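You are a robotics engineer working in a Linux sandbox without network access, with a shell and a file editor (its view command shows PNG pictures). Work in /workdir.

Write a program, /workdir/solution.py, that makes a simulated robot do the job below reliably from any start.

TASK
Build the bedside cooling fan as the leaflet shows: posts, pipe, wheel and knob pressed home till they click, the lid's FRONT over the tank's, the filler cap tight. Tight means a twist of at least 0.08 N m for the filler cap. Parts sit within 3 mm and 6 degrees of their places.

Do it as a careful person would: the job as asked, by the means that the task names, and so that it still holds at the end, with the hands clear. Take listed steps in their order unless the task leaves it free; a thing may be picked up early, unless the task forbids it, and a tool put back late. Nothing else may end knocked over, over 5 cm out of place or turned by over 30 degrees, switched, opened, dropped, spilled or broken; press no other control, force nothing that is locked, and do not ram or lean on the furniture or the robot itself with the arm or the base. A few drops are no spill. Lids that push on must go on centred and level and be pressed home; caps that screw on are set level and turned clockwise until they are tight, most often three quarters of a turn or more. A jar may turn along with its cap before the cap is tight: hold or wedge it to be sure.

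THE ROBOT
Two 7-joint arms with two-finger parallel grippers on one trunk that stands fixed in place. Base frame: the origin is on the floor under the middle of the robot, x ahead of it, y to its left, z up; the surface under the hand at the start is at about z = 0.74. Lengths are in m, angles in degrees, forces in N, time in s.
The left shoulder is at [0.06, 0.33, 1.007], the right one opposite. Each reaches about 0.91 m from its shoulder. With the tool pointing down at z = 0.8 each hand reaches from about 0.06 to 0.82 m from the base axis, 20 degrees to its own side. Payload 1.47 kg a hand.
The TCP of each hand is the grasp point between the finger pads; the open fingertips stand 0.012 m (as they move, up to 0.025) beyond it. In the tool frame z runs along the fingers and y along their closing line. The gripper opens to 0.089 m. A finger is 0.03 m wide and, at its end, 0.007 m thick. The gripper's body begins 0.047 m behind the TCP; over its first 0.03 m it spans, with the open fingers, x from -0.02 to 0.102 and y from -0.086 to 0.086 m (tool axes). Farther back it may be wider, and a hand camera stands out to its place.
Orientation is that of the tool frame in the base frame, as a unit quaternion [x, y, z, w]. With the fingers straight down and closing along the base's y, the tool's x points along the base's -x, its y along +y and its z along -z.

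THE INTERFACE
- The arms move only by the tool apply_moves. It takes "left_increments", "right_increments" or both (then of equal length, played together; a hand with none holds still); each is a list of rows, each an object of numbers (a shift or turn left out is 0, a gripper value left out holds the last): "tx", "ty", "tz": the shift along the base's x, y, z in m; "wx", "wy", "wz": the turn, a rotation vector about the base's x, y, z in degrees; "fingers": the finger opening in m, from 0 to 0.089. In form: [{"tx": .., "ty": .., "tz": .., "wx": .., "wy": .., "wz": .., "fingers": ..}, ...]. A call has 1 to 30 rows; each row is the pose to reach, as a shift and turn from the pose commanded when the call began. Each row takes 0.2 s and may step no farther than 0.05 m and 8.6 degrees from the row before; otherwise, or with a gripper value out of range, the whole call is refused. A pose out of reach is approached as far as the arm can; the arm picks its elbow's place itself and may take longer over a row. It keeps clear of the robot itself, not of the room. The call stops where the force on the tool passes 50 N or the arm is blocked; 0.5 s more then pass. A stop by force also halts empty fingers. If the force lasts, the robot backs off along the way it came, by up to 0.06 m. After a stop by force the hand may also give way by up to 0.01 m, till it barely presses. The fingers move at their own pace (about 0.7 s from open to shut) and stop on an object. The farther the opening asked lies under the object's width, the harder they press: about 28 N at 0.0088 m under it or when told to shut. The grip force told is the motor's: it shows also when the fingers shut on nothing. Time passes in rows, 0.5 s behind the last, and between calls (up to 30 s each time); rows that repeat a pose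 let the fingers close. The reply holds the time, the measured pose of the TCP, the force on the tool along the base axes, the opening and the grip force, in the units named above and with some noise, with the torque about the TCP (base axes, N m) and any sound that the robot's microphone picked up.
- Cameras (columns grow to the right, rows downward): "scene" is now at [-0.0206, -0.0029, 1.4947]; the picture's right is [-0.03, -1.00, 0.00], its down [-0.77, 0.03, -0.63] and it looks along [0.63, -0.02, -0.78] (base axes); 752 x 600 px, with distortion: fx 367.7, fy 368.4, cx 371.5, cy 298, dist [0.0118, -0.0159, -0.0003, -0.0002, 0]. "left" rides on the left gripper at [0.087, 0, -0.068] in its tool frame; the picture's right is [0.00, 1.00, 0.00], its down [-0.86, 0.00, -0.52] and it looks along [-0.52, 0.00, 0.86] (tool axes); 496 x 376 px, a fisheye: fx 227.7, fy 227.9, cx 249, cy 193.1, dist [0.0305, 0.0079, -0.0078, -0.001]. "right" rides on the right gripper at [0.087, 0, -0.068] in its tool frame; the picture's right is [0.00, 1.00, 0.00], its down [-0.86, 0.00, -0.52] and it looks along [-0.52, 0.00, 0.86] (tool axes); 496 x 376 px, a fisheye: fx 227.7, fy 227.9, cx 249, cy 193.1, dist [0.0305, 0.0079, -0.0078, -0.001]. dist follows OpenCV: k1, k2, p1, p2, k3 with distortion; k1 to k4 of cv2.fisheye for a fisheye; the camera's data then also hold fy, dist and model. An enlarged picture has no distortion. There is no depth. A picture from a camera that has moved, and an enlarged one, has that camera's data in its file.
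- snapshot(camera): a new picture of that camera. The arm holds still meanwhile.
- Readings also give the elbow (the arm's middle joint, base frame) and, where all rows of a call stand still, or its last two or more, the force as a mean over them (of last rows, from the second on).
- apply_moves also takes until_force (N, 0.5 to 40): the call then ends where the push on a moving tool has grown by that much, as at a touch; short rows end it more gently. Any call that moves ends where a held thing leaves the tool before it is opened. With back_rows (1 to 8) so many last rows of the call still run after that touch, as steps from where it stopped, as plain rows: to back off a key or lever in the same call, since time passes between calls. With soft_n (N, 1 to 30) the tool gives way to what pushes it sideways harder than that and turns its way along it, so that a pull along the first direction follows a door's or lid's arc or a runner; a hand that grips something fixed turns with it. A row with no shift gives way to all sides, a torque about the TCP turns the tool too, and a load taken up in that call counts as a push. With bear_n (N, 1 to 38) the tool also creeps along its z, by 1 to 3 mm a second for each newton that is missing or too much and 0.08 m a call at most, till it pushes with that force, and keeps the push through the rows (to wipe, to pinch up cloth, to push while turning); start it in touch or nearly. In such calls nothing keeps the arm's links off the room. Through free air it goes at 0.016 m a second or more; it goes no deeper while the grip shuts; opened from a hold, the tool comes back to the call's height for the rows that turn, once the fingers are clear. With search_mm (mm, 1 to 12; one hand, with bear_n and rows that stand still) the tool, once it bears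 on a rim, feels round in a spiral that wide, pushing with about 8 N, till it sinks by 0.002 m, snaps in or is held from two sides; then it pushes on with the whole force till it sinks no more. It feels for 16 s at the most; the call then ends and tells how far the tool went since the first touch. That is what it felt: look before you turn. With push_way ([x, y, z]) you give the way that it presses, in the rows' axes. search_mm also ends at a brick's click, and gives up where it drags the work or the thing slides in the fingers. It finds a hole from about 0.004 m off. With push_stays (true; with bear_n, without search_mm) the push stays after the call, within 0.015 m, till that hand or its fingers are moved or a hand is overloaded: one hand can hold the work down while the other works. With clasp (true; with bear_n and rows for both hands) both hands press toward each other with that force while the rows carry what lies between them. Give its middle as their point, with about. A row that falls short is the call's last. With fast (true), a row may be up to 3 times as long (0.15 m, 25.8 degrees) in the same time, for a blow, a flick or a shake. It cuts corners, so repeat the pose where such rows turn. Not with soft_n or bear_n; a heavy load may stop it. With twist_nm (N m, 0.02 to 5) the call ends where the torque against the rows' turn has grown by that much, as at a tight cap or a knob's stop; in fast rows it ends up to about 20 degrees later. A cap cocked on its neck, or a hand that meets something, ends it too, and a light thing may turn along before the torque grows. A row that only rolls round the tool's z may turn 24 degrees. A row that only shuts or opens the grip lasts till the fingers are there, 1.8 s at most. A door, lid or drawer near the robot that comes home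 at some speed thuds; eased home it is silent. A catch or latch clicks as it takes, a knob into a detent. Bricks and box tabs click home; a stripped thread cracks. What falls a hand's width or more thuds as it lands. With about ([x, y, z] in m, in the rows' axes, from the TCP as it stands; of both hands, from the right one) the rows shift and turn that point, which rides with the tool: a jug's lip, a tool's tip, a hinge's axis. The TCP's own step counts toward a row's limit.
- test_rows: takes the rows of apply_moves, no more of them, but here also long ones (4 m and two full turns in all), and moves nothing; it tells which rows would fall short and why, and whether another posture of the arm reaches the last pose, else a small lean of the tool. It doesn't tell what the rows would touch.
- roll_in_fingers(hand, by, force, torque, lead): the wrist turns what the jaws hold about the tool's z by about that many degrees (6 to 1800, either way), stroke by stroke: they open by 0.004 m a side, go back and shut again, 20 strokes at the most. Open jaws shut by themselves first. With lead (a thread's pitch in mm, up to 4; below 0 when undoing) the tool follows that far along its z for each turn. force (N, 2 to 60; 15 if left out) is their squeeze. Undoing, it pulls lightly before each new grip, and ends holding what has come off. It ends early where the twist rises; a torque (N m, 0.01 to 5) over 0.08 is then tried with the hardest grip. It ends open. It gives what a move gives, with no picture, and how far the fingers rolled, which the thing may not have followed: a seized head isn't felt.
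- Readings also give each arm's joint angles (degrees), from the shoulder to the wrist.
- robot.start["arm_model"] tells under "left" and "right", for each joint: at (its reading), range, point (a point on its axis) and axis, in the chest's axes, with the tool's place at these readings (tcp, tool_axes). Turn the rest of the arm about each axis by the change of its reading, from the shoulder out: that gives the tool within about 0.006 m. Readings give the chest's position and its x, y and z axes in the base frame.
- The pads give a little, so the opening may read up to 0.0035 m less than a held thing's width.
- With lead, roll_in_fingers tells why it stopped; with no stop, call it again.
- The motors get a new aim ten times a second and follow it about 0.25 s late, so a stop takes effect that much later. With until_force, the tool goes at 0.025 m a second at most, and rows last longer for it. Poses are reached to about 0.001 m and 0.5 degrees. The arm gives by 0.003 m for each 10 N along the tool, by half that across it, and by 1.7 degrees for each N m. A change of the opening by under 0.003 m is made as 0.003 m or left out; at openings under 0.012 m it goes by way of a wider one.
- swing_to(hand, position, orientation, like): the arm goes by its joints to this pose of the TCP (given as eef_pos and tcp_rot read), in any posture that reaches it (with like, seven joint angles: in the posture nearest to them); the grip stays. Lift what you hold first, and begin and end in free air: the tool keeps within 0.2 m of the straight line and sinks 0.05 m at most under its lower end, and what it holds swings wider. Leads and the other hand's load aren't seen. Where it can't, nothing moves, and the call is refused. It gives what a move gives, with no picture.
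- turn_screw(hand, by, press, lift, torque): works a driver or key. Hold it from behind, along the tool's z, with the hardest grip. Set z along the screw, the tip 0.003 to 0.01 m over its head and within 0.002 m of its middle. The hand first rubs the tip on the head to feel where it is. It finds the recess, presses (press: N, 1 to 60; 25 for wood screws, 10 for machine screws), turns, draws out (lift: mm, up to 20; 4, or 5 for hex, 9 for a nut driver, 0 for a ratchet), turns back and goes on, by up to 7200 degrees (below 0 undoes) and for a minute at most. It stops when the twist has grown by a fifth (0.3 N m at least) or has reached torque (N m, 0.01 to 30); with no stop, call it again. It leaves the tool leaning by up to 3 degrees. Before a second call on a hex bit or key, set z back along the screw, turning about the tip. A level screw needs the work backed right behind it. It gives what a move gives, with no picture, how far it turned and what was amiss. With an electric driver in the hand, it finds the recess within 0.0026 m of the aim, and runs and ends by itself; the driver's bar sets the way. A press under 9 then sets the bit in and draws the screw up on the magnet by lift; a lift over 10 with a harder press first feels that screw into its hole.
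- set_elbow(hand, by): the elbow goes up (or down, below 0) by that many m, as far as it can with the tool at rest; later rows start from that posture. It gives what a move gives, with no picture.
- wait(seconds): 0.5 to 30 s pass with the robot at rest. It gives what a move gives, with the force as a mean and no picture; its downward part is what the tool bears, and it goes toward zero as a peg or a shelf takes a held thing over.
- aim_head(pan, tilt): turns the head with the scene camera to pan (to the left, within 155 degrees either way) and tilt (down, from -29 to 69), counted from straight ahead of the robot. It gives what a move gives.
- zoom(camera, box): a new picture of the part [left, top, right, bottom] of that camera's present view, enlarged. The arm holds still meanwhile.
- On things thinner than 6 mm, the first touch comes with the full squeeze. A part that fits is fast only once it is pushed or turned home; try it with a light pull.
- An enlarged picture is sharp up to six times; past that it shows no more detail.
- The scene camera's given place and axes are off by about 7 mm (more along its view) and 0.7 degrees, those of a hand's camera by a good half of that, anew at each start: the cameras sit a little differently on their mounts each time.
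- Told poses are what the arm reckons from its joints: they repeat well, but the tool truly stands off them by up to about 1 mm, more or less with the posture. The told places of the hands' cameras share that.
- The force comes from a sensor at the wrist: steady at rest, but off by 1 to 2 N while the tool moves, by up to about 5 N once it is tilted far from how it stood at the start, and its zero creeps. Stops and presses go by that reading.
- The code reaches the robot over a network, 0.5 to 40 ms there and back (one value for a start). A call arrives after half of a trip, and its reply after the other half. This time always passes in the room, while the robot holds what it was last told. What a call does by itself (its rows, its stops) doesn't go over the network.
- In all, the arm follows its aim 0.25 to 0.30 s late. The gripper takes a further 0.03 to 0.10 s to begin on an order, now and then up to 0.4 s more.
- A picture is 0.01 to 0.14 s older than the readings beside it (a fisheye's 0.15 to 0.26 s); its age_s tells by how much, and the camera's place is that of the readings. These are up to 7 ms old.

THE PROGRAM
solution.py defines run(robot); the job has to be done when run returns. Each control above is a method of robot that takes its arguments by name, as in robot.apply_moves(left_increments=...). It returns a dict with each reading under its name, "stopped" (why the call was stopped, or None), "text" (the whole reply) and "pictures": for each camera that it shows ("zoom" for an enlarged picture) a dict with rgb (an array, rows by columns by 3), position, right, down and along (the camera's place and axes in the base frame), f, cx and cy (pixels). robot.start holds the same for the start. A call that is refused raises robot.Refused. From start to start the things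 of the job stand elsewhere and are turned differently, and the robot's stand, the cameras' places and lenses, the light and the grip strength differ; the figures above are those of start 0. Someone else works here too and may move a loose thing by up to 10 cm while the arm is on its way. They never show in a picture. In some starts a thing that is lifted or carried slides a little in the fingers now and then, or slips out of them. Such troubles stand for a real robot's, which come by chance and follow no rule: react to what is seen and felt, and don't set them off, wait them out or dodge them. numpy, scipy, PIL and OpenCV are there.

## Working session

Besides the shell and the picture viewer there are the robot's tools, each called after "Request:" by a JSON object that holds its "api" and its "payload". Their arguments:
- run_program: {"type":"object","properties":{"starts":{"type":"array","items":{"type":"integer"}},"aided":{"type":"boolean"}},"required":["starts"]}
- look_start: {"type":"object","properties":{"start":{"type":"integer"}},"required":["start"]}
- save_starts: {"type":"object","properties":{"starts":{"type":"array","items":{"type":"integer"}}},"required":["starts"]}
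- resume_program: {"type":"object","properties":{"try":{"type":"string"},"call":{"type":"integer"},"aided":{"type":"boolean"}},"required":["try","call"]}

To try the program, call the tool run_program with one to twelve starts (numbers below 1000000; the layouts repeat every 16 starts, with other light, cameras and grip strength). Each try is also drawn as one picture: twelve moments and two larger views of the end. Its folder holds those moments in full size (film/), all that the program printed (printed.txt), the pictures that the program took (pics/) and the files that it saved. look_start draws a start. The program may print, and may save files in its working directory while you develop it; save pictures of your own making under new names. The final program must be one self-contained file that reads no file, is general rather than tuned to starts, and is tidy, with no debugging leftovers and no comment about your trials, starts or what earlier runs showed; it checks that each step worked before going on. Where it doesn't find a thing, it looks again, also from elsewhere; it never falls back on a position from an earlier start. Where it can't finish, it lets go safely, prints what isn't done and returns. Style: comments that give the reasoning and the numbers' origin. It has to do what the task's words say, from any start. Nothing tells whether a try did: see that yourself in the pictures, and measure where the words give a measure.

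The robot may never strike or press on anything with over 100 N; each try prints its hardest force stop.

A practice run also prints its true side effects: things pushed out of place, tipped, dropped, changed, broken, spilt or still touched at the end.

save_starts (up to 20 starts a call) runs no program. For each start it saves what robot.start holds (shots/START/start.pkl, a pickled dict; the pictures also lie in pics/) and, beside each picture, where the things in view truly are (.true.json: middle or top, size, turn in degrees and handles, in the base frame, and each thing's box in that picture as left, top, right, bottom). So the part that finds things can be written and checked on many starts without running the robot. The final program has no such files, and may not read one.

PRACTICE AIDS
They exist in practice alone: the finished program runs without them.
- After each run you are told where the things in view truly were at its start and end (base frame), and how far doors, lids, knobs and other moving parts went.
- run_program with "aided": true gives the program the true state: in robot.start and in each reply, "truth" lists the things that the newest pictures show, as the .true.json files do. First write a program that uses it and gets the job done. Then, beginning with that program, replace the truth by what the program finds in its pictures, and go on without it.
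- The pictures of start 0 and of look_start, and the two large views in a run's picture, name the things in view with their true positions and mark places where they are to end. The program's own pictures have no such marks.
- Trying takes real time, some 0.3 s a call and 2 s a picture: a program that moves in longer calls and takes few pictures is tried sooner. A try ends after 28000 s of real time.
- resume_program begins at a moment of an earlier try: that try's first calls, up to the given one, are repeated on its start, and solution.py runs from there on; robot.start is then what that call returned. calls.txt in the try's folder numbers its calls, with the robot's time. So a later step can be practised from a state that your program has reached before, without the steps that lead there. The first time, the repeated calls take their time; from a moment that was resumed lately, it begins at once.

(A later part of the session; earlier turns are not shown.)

Request:
{"api": "run_program", "payload": {"starts": [130,131,132,133,134,136,137,140,142,145]}}

```text
start 130: the program ran to its end; ended at 1246 s after 738 calls; force stops 0; side effects: none; picture: runs/024_start130/film.png
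truly, at the start (base frame, m): fan tank middle [0.703, 0.095, 0.771], turned -83.0 degrees; pump basket middle [0.503, -0.078, 0.758], turned 56.0 degrees; water pump middle [0.558, 0.047, 0.771], turned 14.0 degrees; level float middle [0.527, 0.152, 0.751], turned 14.0 degrees; fan motor middle [0.569, -0.061, 0.767], turned 169.0 degrees; straw pad middle [0.735, 0.501, 0.815], turned -29.0 degrees; straw pad middle [0.712, 0.461, 0.815], turned -29.0 degrees; straw pad middle [0.69, 0.421, 0.815], turned -29.0 degrees; louvred side panel middle [0.682, 0.34, 0.805], turned -2.0 degrees; louvred side panel middle [0.681, 0.297, 0.805], turned -2.0 degrees; louvred side panel middle [0.68, 0.264, 0.805], turned -2.0 degrees; front grille middle [0.679, 0.226, 0.805], turned -2.0 degrees; fan lid middle [0.633, -0.266, 0.762], turned -88.0 degrees; sprinkler pipe middle [0.523, 0.242, 0.791], turned -76.0 degrees; blower wheel middle [0.72, -0.091, 0.771], turned 56.0 degrees; corner post middle [0.473, 0.436, 0.817], turned -76.0 degrees
truly, at the end (base frame, m): fan tank middle [0.532, 0.095, 0.771], turned -84.0 degrees; pump basket middle [0.553, 0.122, 0.766], turned 92.0 degrees; water pump middle [0.553, 0.122, 0.783], turned 21.0 degrees; level float middle [0.561, 0.072, 0.783], turned -41.0 degrees; fan motor middle [0.506, 0.093, 0.796], turned 177.0 degrees; straw pad middle [0.589, 0.101, 0.817], turned -84.0 degrees; straw pad middle [0.539, 0.039, 0.817], turned 6.0 degrees; straw pad middle [0.526, 0.153, 0.817], turned 6.0 degrees; louvred side panel middle [0.604, 0.103, 0.839], turned -83.0 degrees; louvred side panel middle [0.541, 0.024, 0.839], turned 6.0 degrees; louvred side panel middle [0.523, 0.166, 0.839], turned 6.0 degrees; front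 grille middle [0.46, 0.087, 0.839], turned -84.0 degrees; fan lid middle [0.532, 0.095, 0.914], turned -84.0 degrees; sprinkler pipe middle [0.553, 0.122, 0.848], turned 176.0 degrees; blower wheel middle [0.506, 0.093, 0.842], turned 52.0 degrees; corner post middle [0.453, 0.159, 0.831], turned -83.0 degrees
The fan is built.

start 131: the program ran to its end; ended at 1360 s after 785 calls; force stops 0; side effects: none; picture: runs/024_start131/film.png
truly, at the start (base frame, m): fan tank middle [0.566, 0.118, 0.771], turned 179.0 degrees; pump basket middle [0.521, 0.272, 0.758], turned 5.0 degrees; water pump middle [0.441, -0.094, 0.771], turned -125.0 degrees; level float middle [0.51, -0.069, 0.751], turned -123.0 degrees; fan motor middle [0.499, -0.377, 0.767], turned -117.0 degrees; straw pad middle [0.586, 0.543, 0.815], turned -13.0 degrees; straw pad middle [0.576, 0.498, 0.815], turned -13.0 degrees; straw pad middle [0.565, 0.454, 0.815], turned -13.0 degrees; louvred side panel middle [0.708, 0.361, 0.805], turned -8.0 degrees; louvred side panel middle [0.703, 0.319, 0.805], turned -8.0 degrees; louvred side panel middle [0.698, 0.285, 0.805], turned -8.0 degrees; front grille middle [0.693, 0.248, 0.805], turned -8.0 degrees; fan lid middle [0.649, -0.239, 0.762], turned -94.0 degrees; sprinkler pipe middle [0.462, 0.25, 0.753], turned 55.0 degrees; blower wheel middle [0.71, -0.018, 0.771], turned -50.0 degrees; corner post middle [0.45, 0.48, 0.817], turned -90.0 degrees
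truly, at the end (base frame, m): fan tank middle [0.539, 0.134, 0.771], turned 178.0 degrees; pump basket middle [0.562, 0.109, 0.766], turned -28.0 degrees; water pump middle [0.562, 0.109, 0.783], turned -114.0 degrees; level float middle [0.512, 0.109, 0.783], turned -110.0 degrees; fan motor middle [0.541, 0.161, 0.796], turned -31.0 degrees; straw pad middle [0.538, 0.077, 0.817], turned -3.0 degrees; straw pad middle [0.481, 0.136, 0.817], turned -92.0 degrees; straw pad middle [0.597, 0.131, 0.817], turned -93.0 degrees; louvred side panel middle [0.537, 0.062, 0.839], turned -2.0 degrees; louvred side panel middle [0.467, 0.137, 0.839], turned -93.0 degrees; louvred side panel middle [0.611, 0.131, 0.839], turned -92.0 degrees; front grille middle [0.543, 0.206, 0.839], turned -2.0 degrees; fan lid middle [0.539, 0.135, 0.914], turned 178.0 degrees; sprinkler pipe middle [0.562, 0.109, 0.848], turned -141.0 degrees; blower wheel middle [0.541, 0.161, 0.842], turned -3.0 degrees; corner post middle [0.614, 0.203, 0.831], turned 178.0 degrees
The fan is built.

start 132: the program ran to its end; ended at 1366 s after 792 calls; force stops 0; side effects: none; picture: runs/024_start132/film.png
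truly, at the start (base frame, m): fan tank middle [0.685, 0.059, 0.771], turned -110.0 degrees; pump basket middle [0.436, 0.098, 0.758], turned -65.0 degrees; water pump middle [0.51, -0.424, 0.771], turned -81.0 degrees; level float middle [0.486, -0.12, 0.751], turned 86.0 degrees; fan motor middle [0.576, -0.098, 0.767], turned 7.0 degrees; straw pad middle [0.751, 0.474, 0.815], turned 16.0 degrees; straw pad middle [0.764, 0.43, 0.815], turned 16.0 degrees; straw pad middle [0.777, 0.386, 0.815], turned 16.0 degrees; louvred side panel middle [0.703, 0.318, 0.805], turned -3.0 degrees; louvred side panel middle [0.701, 0.276, 0.805], turned -3.0 degrees; louvred side panel middle [0.699, 0.242, 0.805], turned -3.0 degrees; front grille middle [0.697, 0.204, 0.805], turned -3.0 degrees; fan lid middle [0.714, -0.24, 0.762], turned -86.0 degrees; sprinkler pipe middle [0.521, 0.087, 0.75], turned -56.0 degrees; blower wheel middle [0.714, -0.098, 0.771], turned -92.0 degrees; corner post middle [0.537, 0.428, 0.817], turned -107.0 degrees
truly, at the end (base frame, m): fan tank middle [0.541, 0.095, 0.771], turned -97.0 degrees; pump basket middle [0.568, 0.115, 0.766], turned 4.0 degrees; level float middle [0.564, 0.066, 0.783], turned 106.0 degrees; fan motor middle [0.514, 0.098, 0.796], turned 45.0 degrees; straw pad middle [0.549, 0.151, 0.817], turned -7.0 degrees; straw pad middle [0.535, 0.037, 0.817], turned -7.0 degrees; straw pad middle [0.598, 0.087, 0.817], turned -97.0 degrees; louvred side panel middle [0.613, 0.087, 0.839], turned -97.0 degrees; louvred side panel middle [0.533, 0.023, 0.839], turned -7.0 degrees; louvred side panel middle [0.55, 0.166, 0.839], turned -7.0 degrees; front grille middle [0.47, 0.104, 0.839], turned -97.0 degrees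; fan lid middle [0.541, 0.095, 0.914], turned -96.0 degrees; sprinkler pipe middle [0.569, 0.114, 0.848], turned -81.0 degrees; blower wheel middle [0.514, 0.098, 0.842], turned -53.0 degrees; corner post middle [0.478, 0.175, 0.831], turned -97.0 degrees; corner post middle [0.461, 0.032, 0.831], turned -97.0 degrees
panel: it has slipped out of the fingers
The fan is built.

start 133: the program ran to its end; ended at 1346 s after 768 calls; force stops 0; side effects: none; picture: runs/024_start133/film.png
truly, at the start (base frame, m): fan tank middle [0.575, -0.065, 0.771], turned -90.0 degrees; pump basket middle [0.436, 0.003, 0.758], turned 4.0 degrees; water pump middle [0.472, -0.234, 0.771], turned 106.0 degrees; level float middle [0.425, -0.125, 0.751], turned 17.0 degrees; fan motor middle [0.756, -0.135, 0.767], turned 8.0 degrees; straw pad middle [0.556, 0.385, 0.815], turned 10.0 degrees; straw pad middle [0.564, 0.34, 0.815], turned 10.0 degrees; straw pad middle [0.571, 0.294, 0.815], turned 10.0 degrees; louvred side panel middle [0.628, 0.196, 0.805], turned -29.0 degrees; louvred side panel middle [0.607, 0.159, 0.805], turned -29.0 degrees; louvred side panel middle [0.591, 0.129, 0.805], turned -29.0 degrees; front grille middle [0.573, 0.096, 0.805], turned -29.0 degrees; fan lid middle [0.644, -0.381, 0.762], turned -115.0 degrees; sprinkler pipe middle [0.427, 0.076, 0.75], turned -93.0 degrees; blower wheel middle [0.687, -0.211, 0.771], turned -75.0 degrees; corner post middle [0.436, 0.367, 0.817], turned -84.0 degrees
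truly, at the end (base frame, m): fan tank middle [0.479, -0.009, 0.771], turned -89.0 degrees; pump basket middle [0.502, 0.015, 0.766], turned -10.0 degrees; water pump middle [0.502, 0.015, 0.783], turned 122.0 degrees; level float middle [0.506, -0.034, 0.783], turned 19.0 degrees; fan motor middle [0.453, -0.01, 0.796], turned 39.0 degrees; straw pad middle [0.479, 0.049, 0.817], turned 1.0 degrees; straw pad middle [0.479, -0.066, 0.817], turned 0.0 degrees; straw pad middle [0.537, -0.008, 0.817], turned -89.0 degrees; louvred side panel middle [0.551, -0.008, 0.839], turned -89.0 degrees; louvred side panel middle [0.48, -0.081, 0.839], turned 1.0 degrees; louvred side panel middle [0.478, 0.064, 0.839], turned 1.0 degrees; front grille middle [0.407, -0.011, 0.839], turned -89.0 degrees; fan lid middle [0.479, -0.009, 0.914], turned -89.0 degrees; sprinkler pipe middle [0.502, 0.015, 0.848], turned -86.0 degrees; blower wheel middle [0.453, -0.01, 0.842], turned -44.0 degrees; corner post middle [0.406, 0.062, 0.831], turned -89.0 degrees
The fan is built.

start 134: the program ran to its end; ended at 1289 s after 762 calls; force stops 0; side effects: none; picture: runs/024_start134/film.png
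truly, at the start (base frame, m): fan tank middle [0.636, -0.004, 0.771], turned -99.0 degrees; pump basket middle [0.474, -0.031, 0.758], turned 142.0 degrees; water pump middle [0.452, -0.114, 0.771], turned 101.0 degrees; level float middle [0.433, -0.374, 0.751], turned -159.0 degrees; fan motor middle [0.506, -0.51, 0.767], turned -133.0 degrees; straw pad middle [0.661, 0.457, 0.815], turned 6.0 degrees; straw pad middle [0.666, 0.411, 0.815], turned 6.0 degrees; straw pad middle [0.67, 0.366, 0.815], turned 6.0 degrees; louvred side panel middle [0.66, 0.272, 0.805], turned -10.0 degrees; louvred side panel middle [0.653, 0.23, 0.805], turned -10.0 degrees; louvred side panel middle [0.647, 0.197, 0.805], turned -10.0 degrees; front grille middle [0.641, 0.159, 0.805], turned -10.0 degrees; fan lid middle [0.648, -0.343, 0.762], turned -94.0 degrees; sprinkler pipe middle [0.465, 0.093, 0.75], turned 80.0 degrees; blower wheel middle [0.539, -0.171, 0.771], turned -106.0 degrees; corner post middle [0.502, 0.409, 0.817], turned -86.0 degrees
truly, at the end (base frame, m): fan tank middle [0.496, 0.057, 0.771], turned -99.0 degrees; pump basket middle [0.523, 0.077, 0.766], turned 164.0 degrees; water pump middle [0.523, 0.077, 0.783], turned 121.0 degrees; level float middle [0.518, 0.027, 0.783], turned -79.0 degrees; fan motor middle [0.47, 0.061, 0.796], turned -84.0 degrees; straw pad middle [0.504, 0.114, 0.817], turned -9.0 degrees; straw pad middle [0.487, 0.0, 0.817], turned -9.0 degrees; straw pad middle [0.553, 0.047, 0.817], turned -99.0 degrees; louvred side panel middle [0.566, 0.045, 0.839], turned -99.0 degrees; louvred side panel middle [0.484, -0.014, 0.839], turned -9.0 degrees; louvred side panel middle [0.506, 0.128, 0.839], turned -9.0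 degrees; front grille middle [0.425, 0.068, 0.839], turned -99.0 degrees; fan lid middle [0.495, 0.056, 0.914], turned -99.0 degrees; sprinkler pipe middle [0.523, 0.077, 0.848], turned -170.0 degrees; blower wheel middle [0.47, 0.061, 0.842], turned -87.0 degrees; corner post middle [0.435, 0.139, 0.831], turned -99.0 degrees
The fan is built.

start 136: the program ran to its end; ended at 1335 s after 768 calls; force stops 0; side effects: none; picture: runs/024_start136/film.png
truly, at the start (base frame, m): fan tank middle [0.702, -0.01, 0.771], turned -97.0 degrees; pump basket middle [0.541, -0.177, 0.758], turned 5.0 degrees; water pump middle [0.607, -0.447, 0.771], turned -93.0 degrees; level float middle [0.469, -0.507, 0.751], turned -120.0 degrees; fan motor middle [0.533, -0.109, 0.767], turned -169.0 degrees; straw pad middle [0.663, 0.429, 0.815], turned 17.0 degrees; straw pad middle [0.677, 0.385, 0.815], turned 17.0 degrees; straw pad middle [0.69, 0.341, 0.815], turned 17.0 degrees; louvred side panel middle [0.657, 0.262, 0.805], turned 9.0 degrees; louvred side panel middle [0.664, 0.22, 0.805], turned 9.0 degrees; louvred side panel middle [0.669, 0.187, 0.805], turned 9.0 degrees; front grille middle [0.674, 0.15, 0.805], turned 9.0 degrees; fan lid middle [0.626, -0.323, 0.762], turned -85.0 degrees; sprinkler pipe middle [0.544, 0.087, 0.75], turned -52.0 degrees; blower wheel middle [0.709, -0.155, 0.771], turned -85.0 degrees; corner post middle [0.529, 0.389, 0.817], turned -101.0 degrees
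truly, at the end (base frame, m): fan tank middle [0.532, 0.031, 0.771], turned -97.0 degrees; pump basket middle [0.56, 0.051, 0.766], turned -32.0 degrees; water pump middle [0.56, 0.051, 0.783], turned -24.0 degrees; level float middle [0.555, 0.001, 0.783], turned -20.0 degrees; fan motor middle [0.506, 0.033, 0.796], turned 168.0 degrees; straw pad middle [0.539, 0.088, 0.817], turned -6.0 degrees; straw pad middle [0.526, -0.027, 0.817], turned -7.0 degrees; straw pad middle [0.59, 0.023, 0.817], turned -97.0 degrees; louvred side panel middle [0.604, 0.023, 0.839], turned -97.0 degrees; louvred side panel middle [0.523, -0.042, 0.839], turned -7.0 degrees; louvred side panel middle [0.542, 0.102, 0.839], turned -7.0 degrees; front grille middle [0.46, 0.039, 0.839], turned -97.0 degrees; fan lid middle [0.532, 0.03, 0.914], turned -97.0 degrees; sprinkler pipe middle [0.56, 0.05, 0.848], turned -89.0 degrees; blower wheel middle [0.506, 0.033, 0.842], turned -83.0 degrees; corner post middle [0.469, 0.111, 0.831], turned -97.0 degrees
The fan is built.

start 137: the program ran to its end; ended at 1344 s after 794 calls; force stops 0; side effects: none; picture: runs/024_start137/film.png
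truly, at the start (base frame, m): fan tank middle [0.654, 0.01, 0.771], turned -82.0 degrees; pump basket middle [0.417, -0.113, 0.758], turned 128.0 degrees; water pump middle [0.478, -0.092, 0.771], turned 170.0 degrees; level float middle [0.425, -0.224, 0.751], turned 151.0 degrees; fan motor middle [0.423, -0.007, 0.767], turned 0.0 degrees; straw pad middle [0.723, 0.453, 0.815], turned -31.0 degrees; straw pad middle [0.699, 0.413, 0.815], turned -31.0 degrees; straw pad middle [0.675, 0.374, 0.815], turned -31.0 degrees; louvred side panel middle [0.671, 0.256, 0.805], turned -5.0 degrees; louvred side panel middle [0.667, 0.214, 0.805], turned -5.0 degrees; louvred side panel middle [0.665, 0.181, 0.805], turned -5.0 degrees; front grille middle [0.661, 0.143, 0.805], turned -5.0 degrees; fan lid middle [0.61, -0.355, 0.762], turned -88.0 degrees; sprinkler pipe middle [0.435, 0.069, 0.75], turned 146.0 degrees; blower wheel middle [0.57, -0.143, 0.771], turned 160.0 degrees; corner post middle [0.522, 0.391, 0.817], turned -94.0 degrees
truly, at the end (base frame, m): fan tank middle [0.494, 0.03, 0.771], turned -82.0 degrees; pump basket middle [0.515, 0.057, 0.766], turned 166.0 degrees; water pump middle [0.515, 0.056, 0.783], turned -168.0 degrees; level float middle [0.524, 0.008, 0.783], turned -167.0 degrees; fan motor middle [0.468, 0.026, 0.796], turned 7.0 degrees; straw pad middle [0.551, 0.039, 0.817], turned -82.0 degrees; straw pad middle [0.503, -0.027, 0.817], turned 9.0 degrees; straw pad middle [0.486, 0.086, 0.817], turned 8.0 degrees; louvred side panel middle [0.566, 0.041, 0.839], turned -82.0 degrees; louvred side panel middle [0.504, -0.041, 0.839], turned 8.0 degrees; louvred side panel middle [0.483, 0.102, 0.839], turned 8.0 degrees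; front grille middle [0.423, 0.019, 0.839], turned -82.0 degrees; fan lid middle [0.494, 0.029, 0.914], turned -82.0 degrees; sprinkler pipe middle [0.515, 0.056, 0.848], turned -77.0 degrees; blower wheel middle [0.468, 0.026, 0.842], turned 160.0 degrees; corner post middle [0.413, 0.091, 0.831], turned -82.0 degrees
The fan is built.

start 140: the program ran to its end; ended at 1332 s after 784 calls; force stops 0; side effects: none; picture: runs/024_start140/film.png
truly, at the start (base frame, m): fan tank middle [0.594, 0.104, 0.771], turned -104.0 degrees; pump basket middle [0.445, -0.081, 0.758], turned -180.0 degrees; water pump middle [0.511, -0.162, 0.771], turned 30.0 degrees; level float middle [0.526, -0.458, 0.751], turned 109.0 degrees; fan motor middle [0.41, 0.227, 0.767], turned 40.0 degrees; straw pad middle [0.631, 0.53, 0.815], turned 6.0 degrees; straw pad middle [0.636, 0.485, 0.815], turned 6.0 degrees; straw pad middle [0.64, 0.439, 0.815], turned 6.0 degrees; louvred side panel middle [0.672, 0.359, 0.805], turned 8.0 degrees; louvred side panel middle [0.678, 0.317, 0.805], turned 8.0 degrees; louvred side panel middle [0.682, 0.283, 0.805], turned 8.0 degrees; front grille middle [0.687, 0.246, 0.805], turned 8.0 degrees; fan lid middle [0.638, -0.252, 0.762], turned -92.0 degrees; sprinkler pipe middle [0.516, 0.264, 0.791], turned -90.0 degrees; blower wheel middle [0.647, -0.081, 0.771], turned -90.0 degrees; corner post middle [0.516, 0.464, 0.817], turned -90.0 degrees
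truly, at the end (base frame, m): fan tank middle [0.525, 0.108, 0.771], turned -104.0 degrees; pump basket middle [0.554, 0.125, 0.766], turned -149.0 degrees; water pump middle [0.554, 0.125, 0.783], turned 60.0 degrees; fan motor middle [0.499, 0.114, 0.796], turned 84.0 degrees; straw pad middle [0.539, 0.163, 0.817], turned -14.0 degrees; straw pad middle [0.511, 0.052, 0.817], turned -15.0 degrees; straw pad middle [0.581, 0.094, 0.817], turned -104.0 degrees; louvred side panel middle [0.594, 0.09, 0.839], turned -104.0 degrees; louvred side panel middle [0.508, 0.038, 0.839], turned -14.0 degrees; louvred side panel middle [0.542, 0.178, 0.839], turned -14.0 degrees; front grille middle [0.455, 0.125, 0.839], turned -104.0 degrees; fan lid middle [0.524, 0.108, 0.914], turned -105.0 degrees; sprinkler pipe middle [0.554, 0.125, 0.848], turned -114.0 degrees; blower wheel middle [0.499, 0.114, 0.842], turned -76.0 degrees; corner post middle [0.473, 0.195, 0.831], turned -104.0 degrees; corner post middle [0.437, 0.056, 0.831], turned -104.0 degrees
The fan is built.

start 142: the program ran to its end; ended at 1372 s after 798 calls; force stops 0; side effects: none; picture: runs/024_start142/film.png
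truly, at the start (base frame, m): fan tank middle [0.706, -0.003, 0.771], turned -89.0 degrees; pump basket middle [0.562, -0.065, 0.758], turned 148.0 degrees; water pump middle [0.588, -0.39, 0.771], turned 9.0 degrees; level float middle [0.575, 0.084, 0.751], turned 90.0 degrees; fan motor middle [0.847, -0.011, 0.767], turned -84.0 degrees; straw pad middle [0.725, 0.429, 0.815], turned -17.0 degrees; straw pad middle [0.712, 0.385, 0.815], turned -17.0 degrees; straw pad middle [0.698, 0.341, 0.815], turned -17.0 degrees; louvred side panel middle [0.695, 0.256, 0.805], turned 6.0 degrees; louvred side panel middle [0.699, 0.214, 0.805], turned 6.0 degrees; louvred side panel middle [0.703, 0.18, 0.805], turned 6.0 degrees; front grille middle [0.707, 0.142, 0.805], turned 6.0 degrees; fan lid middle [0.73, -0.356, 0.762], turned 105.0 degrees; sprinkler pipe middle [0.538, 0.145, 0.75], turned 177.0 degrees; blower wheel middle [0.773, -0.147, 0.771], turned -62.0 degrees; corner post middle [0.546, 0.418, 0.817], turned -90.0 degrees
truly, at the end (base frame, m): fan tank middle [0.566, -0.003, 0.771], turned -89.0 degrees; pump basket middle [0.59, 0.022, 0.766], turned -166.0 degrees; water pump middle [0.59, 0.022, 0.783], turned 85.0 degrees; level float middle [0.594, -0.028, 0.783], turned 103.0 degrees; fan motor middle [0.54, -0.004, 0.796], turned -55.0 degrees; straw pad middle [0.624, -0.002, 0.817], turned -89.0 degrees; straw pad middle [0.568, -0.06, 0.817], turned 1.0 degrees; straw pad middle [0.566, 0.055, 0.817], turned 1.0 degrees; louvred side panel middle [0.638, -0.002, 0.839], turned -89.0 degrees; louvred side panel middle [0.569, -0.075, 0.839], turned 1.0 degrees; louvred side panel middle [0.566, 0.069, 0.839], turned 1.0 degrees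; front grille middle [0.495, -0.003, 0.839], turned -89.0 degrees; fan lid middle [0.567, -0.003, 0.914], turned -89.0 degrees; sprinkler pipe middle [0.59, 0.022, 0.848], turned 164.0 degrees; blower wheel middle [0.54, -0.004, 0.842], turned -47.0 degrees; corner post middle [0.493, 0.068, 0.831], turned -89.0 degrees
The fan is built.

start 145: the program ran to its end; ended at 1326 s after 779 calls; force stops 0; side effects: none; picture: runs/024_start145/film.png
truly, at the start (base frame, m): fan tank middle [0.648, 0.082, 0.771], turned -100.0 degrees; pump basket middle [0.416, 0.129, 0.758], turned -170.0 degrees; water pump middle [0.508, 0.063, 0.771], turned -163.0 degrees; level float middle [0.459, -0.007, 0.751], turned -164.0 degrees; fan motor middle [0.494, -0.273, 0.767], turned 73.0 degrees; straw pad middle [0.624, 0.537, 0.815], turned -27.0 degrees; straw pad middle [0.604, 0.496, 0.815], turned -27.0 degrees; straw pad middle [0.583, 0.455, 0.815], turned -27.0 degrees; louvred side panel middle [0.572, 0.381, 0.805], turned 2.0 degrees; louvred side panel middle [0.574, 0.338, 0.805], turned 2.0 degrees; louvred side panel middle [0.575, 0.305, 0.805], turned 2.0 degrees; front grille middle [0.577, 0.267, 0.805], turned 2.0 degrees; fan lid middle [0.649, -0.247, 0.762], turned -78.0 degrees; sprinkler pipe middle [0.503, 0.169, 0.75], turned -64.0 degrees; blower wheel middle [0.663, -0.076, 0.771], turned 17.0 degrees; corner post middle [0.456, 0.481, 0.817], turned -99.0 degrees
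truly, at the end (base frame, m): fan tank middle [0.531, 0.121, 0.771], turned -101.0 degrees; pump basket middle [0.559, 0.14, 0.766], turned 179.0 degrees; water pump middle [0.559, 0.14, 0.783], turned -160.0 degrees; level float middle [0.552, 0.09, 0.783], turned -144.0 degrees; fan motor middle [0.505, 0.126, 0.796], turned 136.0 degrees; straw pad middle [0.587, 0.11, 0.817], turned -101.0 degrees; straw pad middle [0.519, 0.065, 0.817], turned -12.0 degrees; straw pad middle [0.542, 0.178, 0.817], turned -11.0 degrees; louvred side panel middle [0.602, 0.108, 0.839], turned -101.0 degrees; louvred side panel middle [0.516, 0.051, 0.839], turned -11.0 degrees; louvred side panel middle [0.544, 0.192, 0.839], turned -11.0 degrees; front grille middle [0.46, 0.136, 0.839], turned -100.0 degrees; fan lid middle [0.53, 0.121, 0.914], turned -101.0 degrees; sprinkler pipe middle [0.559, 0.14, 0.848], turned -131.0 degrees; blower wheel middle [0.505, 0.126, 0.842], turned 18.0 degrees; corner post middle [0.474, 0.206, 0.831], turned -101.0 degrees
The fan is built.
```

```bash
cd /workdir && cmp solution.py final_024.py && echo same && ls runs | grep 024 && ls runs/024_start130 runs/024_start130/film && cat tools/mont.py
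```

```text
same
024_start130
024_start131
024_start132
024_start133
024_start134
024_start136
024_start137
024_start140
024_start142
024_start145
runs/024_start130:
calls.txt
film
film.png
pics
printed.txt
solution.py

runs/024_start130/film:
00_0s.png
01_70s.png
02_108s.png
03_146s.png
04_201s.png
05_284s.png
06_406s.png
07_561s.png
08_778s.png
09_912s.png
10_1070s.png
11_1246s.png
import sys, cv2, numpy as np
# mont.py out cols cellw files...
out, cols, w = sys.argv[1], int(sys.argv[2]), int(sys.argv[3])
ims=[]
for f in sys.argv[4:]:
    im=cv2.imread(f); s=w/im.shape[1]
    im=cv2.resize(im,None,fx=s,fy=s,interpolation=cv2.INTER_AREA if s<1 else cv2.INTER_CUBIC)
    cv2.putText(im,f.split('/')[-1][:-4],(3,14),0,0.45,(0,255,255),1); ims.append(im)
h=max(i.shape[0] for i in ims); rows=(len(ims)+cols-1)//cols
M=np.zeros((rows*h,cols*w,3),np.uint8)
for k,i in enumerate(ims): M[k//cols*h:k//cols*h+i.shape[0],k%cols*w:k%cols*w+min(w,i.shape[1])]=i[:,:w]
cv2.imwrite(out,M)
```

View /workdir/runs/024_start130/film.png

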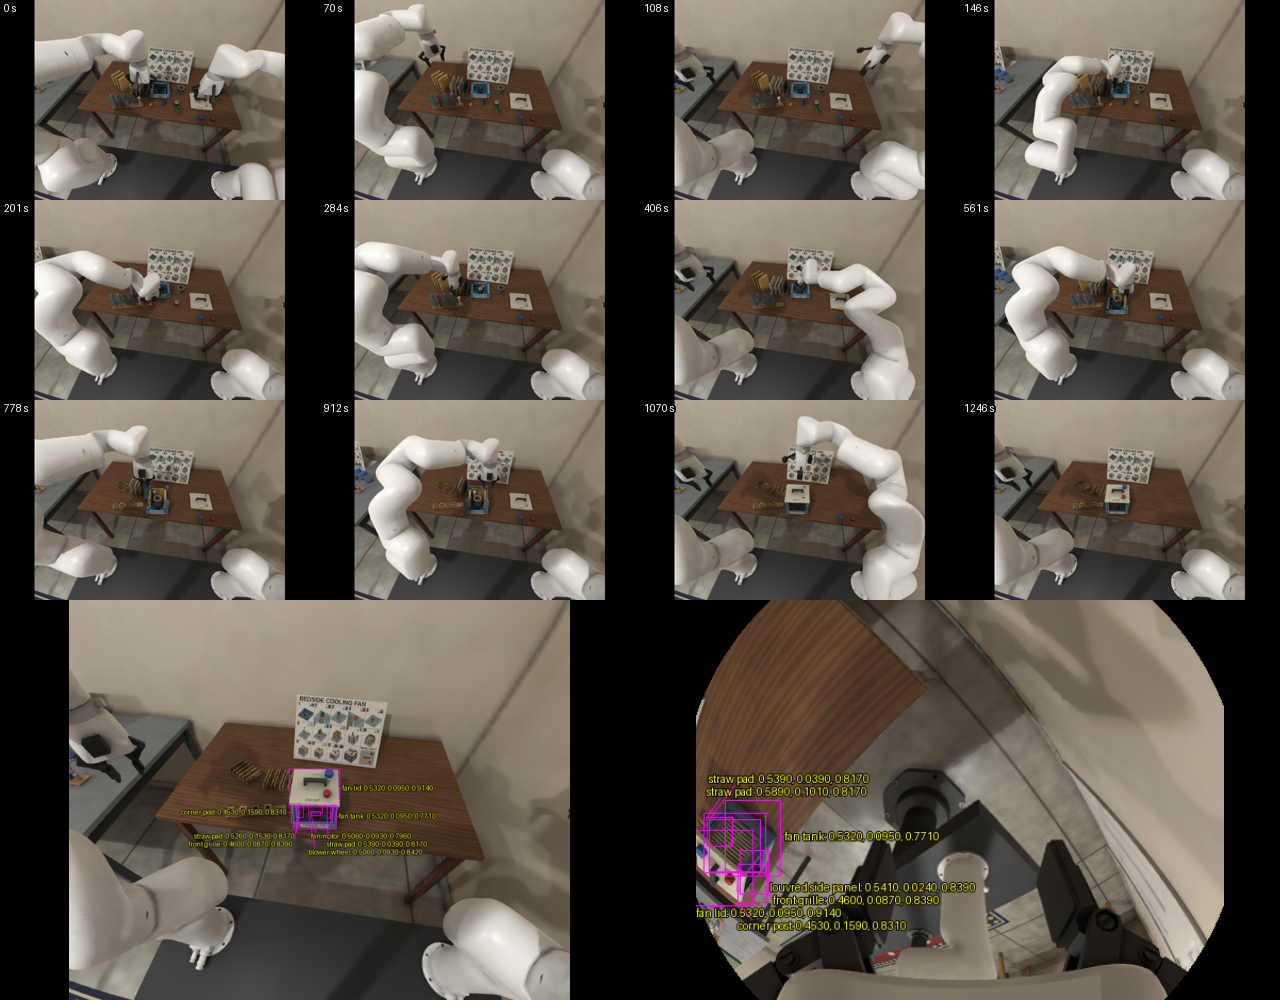

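```bash
cd /workdir && python3 -c "
import cv2
print(cv2.imread('runs/024_start130/film.png').shape, cv2.imread('runs/024_start130/film/11_1246s.png').shape)"; for d in runs/024_start*; do echo "== $d"; cat $d/printed.txt; ls $d/pics | tail -3; done
```

```text
(1000, 1280, 3) (400, 640, 3)
== runs/024_start130
The fan is built.
774_zoom.png
781_zoom.json
781_zoom.png
== runs/024_start131
The fan is built.
822_zoom.png
825_zoom.json
825_zoom.png
== runs/024_start132
panel: it has slipped out of the fingers
The fan is built.
827_zoom.png
834_zoom.json
834_zoom.png
== runs/024_start133
The fan is built.
809_zoom.png
812_zoom.json
812_zoom.png
== runs/024_start134
The fan is built.
801_zoom.png
804_zoom.json
804_zoom.png
== runs/024_start136
The fan is built.
810_zoom.png
813_zoom.json
813_zoom.png
== runs/024_start137
The fan is built.
832_zoom.png
835_zoom.json
835_zoom.png
== runs/024_start140
The fan is built.
823_zoom.png
826_zoom.json
826_zoom.png
== runs/024_start142
The fan is built.
838_zoom.png
841_zoom.json
841_zoom.png
== runs/024_start145
The fan is built.
822_zoom.png
825_zoom.json
825_zoom.png
```

```bash
cd /workdir && mkdir -p /tmp/end && for d in runs/024_start*; do n=${d##*start}; f=$(ls $d/pics/*zoom.png | sort -V | tail -1); cp $f /tmp/end/z$n.png; python3 - <<E
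import cv2
im=cv2.imread('$d/film.png')[600:1000,69:570]
cv2.imwrite('/tmp/end/s$n.png',im)
import glob
f=sorted(glob.glob('$d/film/*.png'))[-1]
im=cv2.imread(f)[80:300,170:480]
cv2.imwrite('/tmp/end/f$n.png',im)
E
done; python3 tools/mont.py /tmp/end_z.png 4 420 /tmp/end/z*.png; python3 tools/mont.py /tmp/end_f.png 4 460 /tmp/end/f*.png
```

```text
(no output)
```

View /tmp/end_z.png

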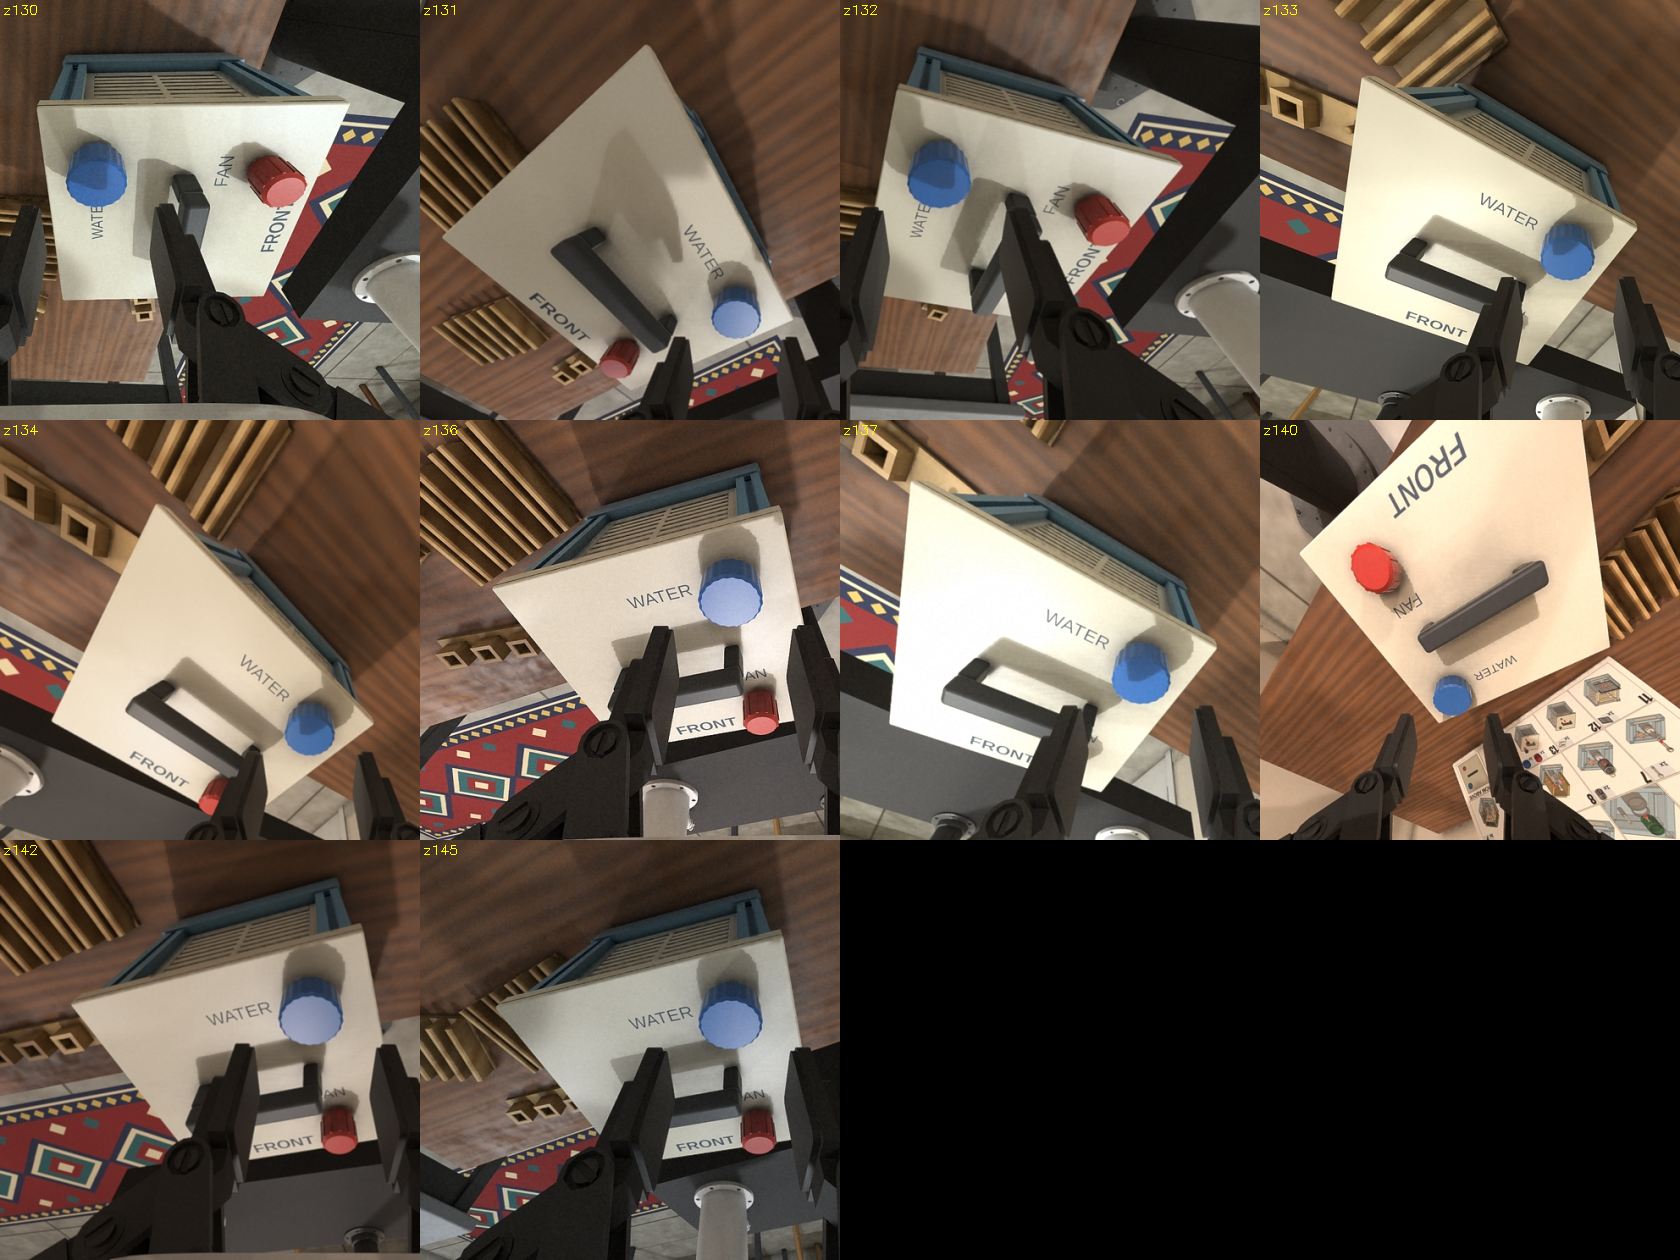

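View /tmp/end_f.png

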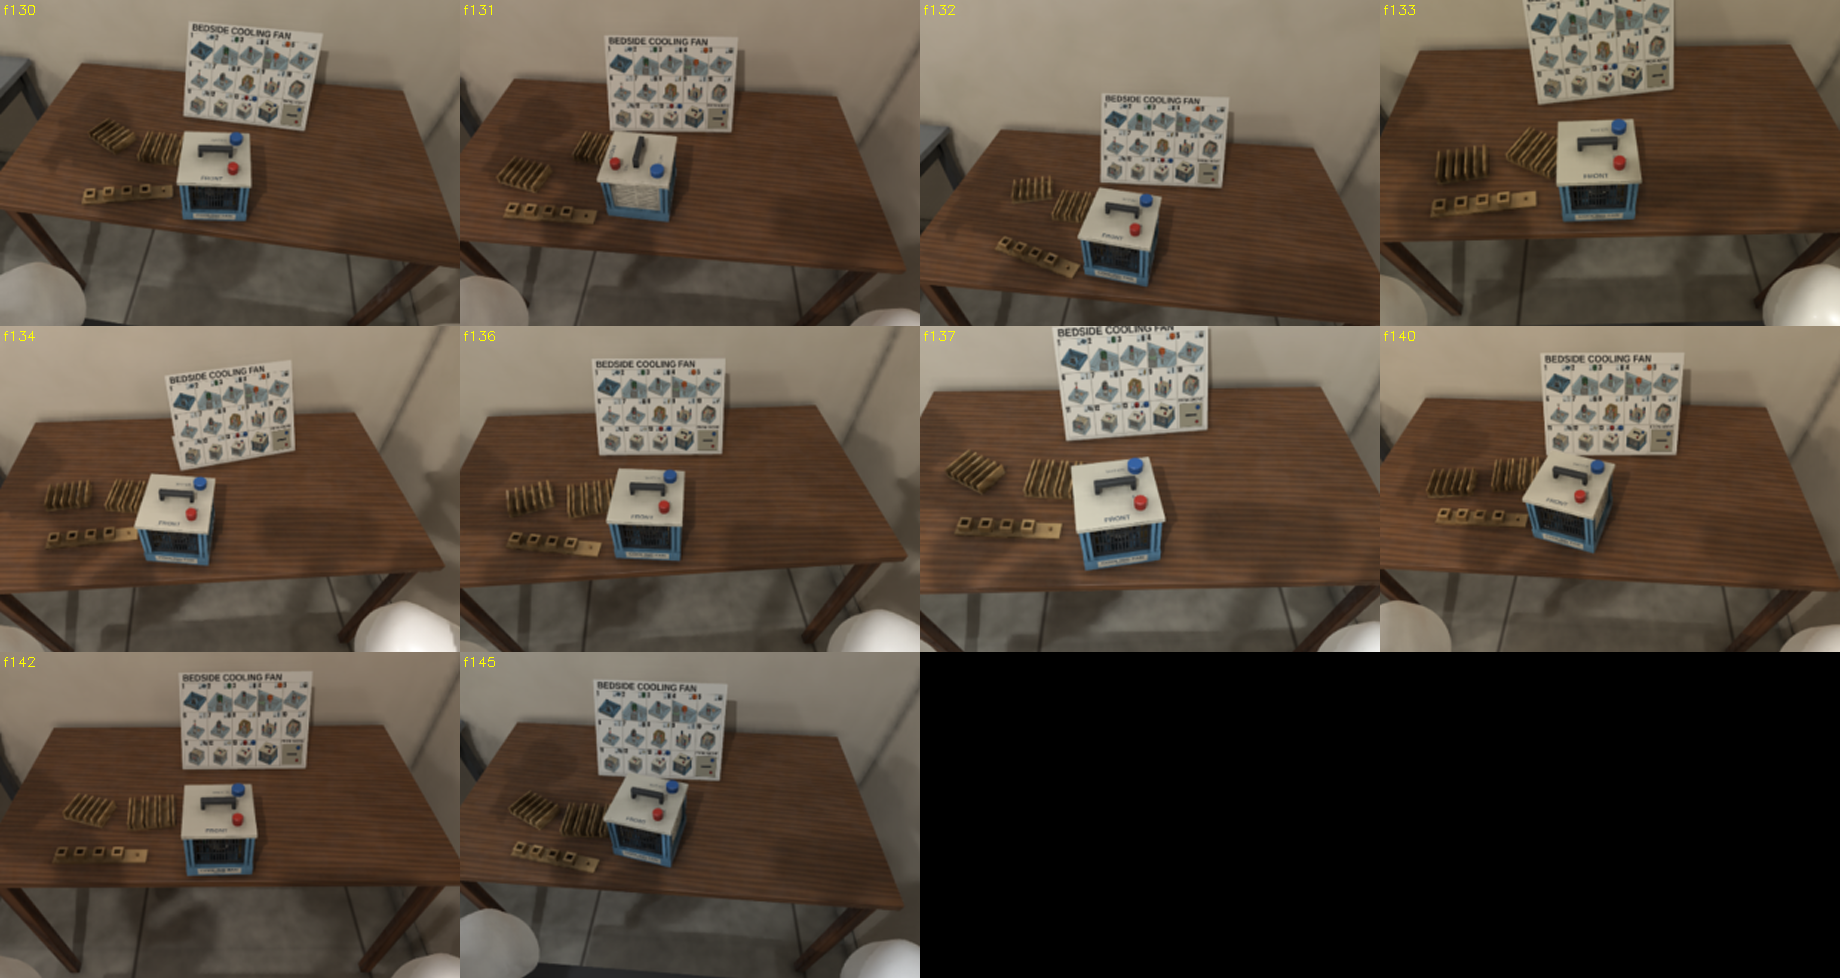

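```bash
cd /workdir && for d in runs/024_start*; do cmp -s solution.py $d/solution.py && echo "$d same file"; done; tail -22 runs/024_start131/calls.txt | cut -c1-220; grep -n -i "twist\|click" solution.py | head -50; ls runs/024_start131/pics | head -20
```

```text
runs/024_start130 same file
runs/024_start131 same file
runs/024_start132 same file
runs/024_start133 same file
runs/024_start134 same file
runs/024_start136 same file
runs/024_start137 same file
runs/024_start140 same file
runs/024_start142 same file
runs/024_start145 same file
764 1274.5 s apply_moves
765 1276.0 s apply_moves
766 1277.2 s apply_moves
767 1278.3 s wait
768 1278.3 s zoom
769 1279.8 s apply_moves
770 1280.9 s wait
771 1280.9 s zoom
772 1282.0 s apply_moves
773 1282.8 s apply_moves
774 1283.5 s apply_moves
775 1284.3 s apply_moves
776 1286.5 s apply_moves
777 1287.2 s apply_moves
778 1288.0 s apply_moves
779 1288.7 s apply_moves
780 1289.5 s apply_moves
781 1349.9 s roll_in_fingers
782 1351.2 s apply_moves
783 1352.9 s apply_moves
784 1359.3 s apply_moves
785 1360.3 s swing_to
8:A step counts as done only on a click, on a look that shows the part in its seat, or (for the
9:cap) on the twist. After a mishap the hands withdraw and the table is surveyed anew; a part
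856:    def clicked(self):
857:        return "snap" in self.sounds or "click" in self.sounds
900:        """Bearing, distance and height from the shoulder; lean (two angles) and twist of the tool.
910:    def from_polar(self, bearing, distance, height, lean_x, lean_y, twist):
912:                @ turn((lean_x, lean_y, 0)) @ turn(twist * Z) @ DOWN)
1004:        """Pushes straight down till a click, that force or that travel, and eases off again."""
1014:            if self.clicked or push[2] > force - 1 or -drift[2] > travel:
1089:    clicks: bool = False
1102:    "pipe": Handling(12, 52, 6.5, 15, 12, clicks=True, leans=(58, 66, 75, 90, -58, -75, -90)),
1103:    "wheel": Handling(57.5, 53, 10, 15, 15, clicks=True),
1105:    "post": Handling(20, 124, 14, 90, 18, clicks=True, offsets=(0, -4, 4)),
1109:    "knob": Handling(23.7, 11, 6, 15, 12, clicks=True),
1472:    def vantage(self, arm, point, twist=0, lean=0, back=(0.03, 0, 0.17)):
1475:        tools = np.array([shift(z=rise) @ arm.from_polar(*place, 0, -lean - more, twist)
1509:        for twist in (-90, 0, 90):
1510:            stand = self.vantage(arm, thing.middle, twist, back=(0, 0, 0.08 + size))
1565:        for twist, lean, back in ((0, 35, (0, 0, 0.17)), (-80, 5, (0, -0.04, 0.16)),
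1568:            goal = self.vantage(arm, carry(self.tank.pose, RIM * MM * Z), twist, lean, back)
1850:        inside = (entry + SNAP_WAY * handling.clicks) / 2
1909:        if handling.clicks:
1924:        off, snap = found.middle - seated.middle, SNAP_WAY * HANDLING[step.name].clicks
1934:        """Counts the part to the fan if it has clicked, or if a look shows it in its seat."""
1936:        if not arm.clicked:
1980:        if not arm.clicked:
1981:            raise Trouble("it did not click")
1990:        # The cap takes two turns and sinks by 4 mm. The twist is twice what counts as tight.
2091:        if HANDLING[step.name].clicks and not any(arm.clicked for arm in self.arms):
000_left.json
000_left.png
000_right.json
000_right.png
000_scene.json
000_scene.png
004_zoom.json
004_zoom.png
005_zoom.json
005_zoom.png
006_zoom.json
006_zoom.png
010_zoom.json
010_zoom.png
014_zoom.json
014_zoom.png
018_zoom.json
018_zoom.png
022_zoom.json
022_zoom.png
```

```bash
cd /workdir && python3 tools/mont.py /tmp/s131.png 4 440 $(ls runs/024_start131/pics/*.png | sort -V | head -8)
```

```text
(no output)
```

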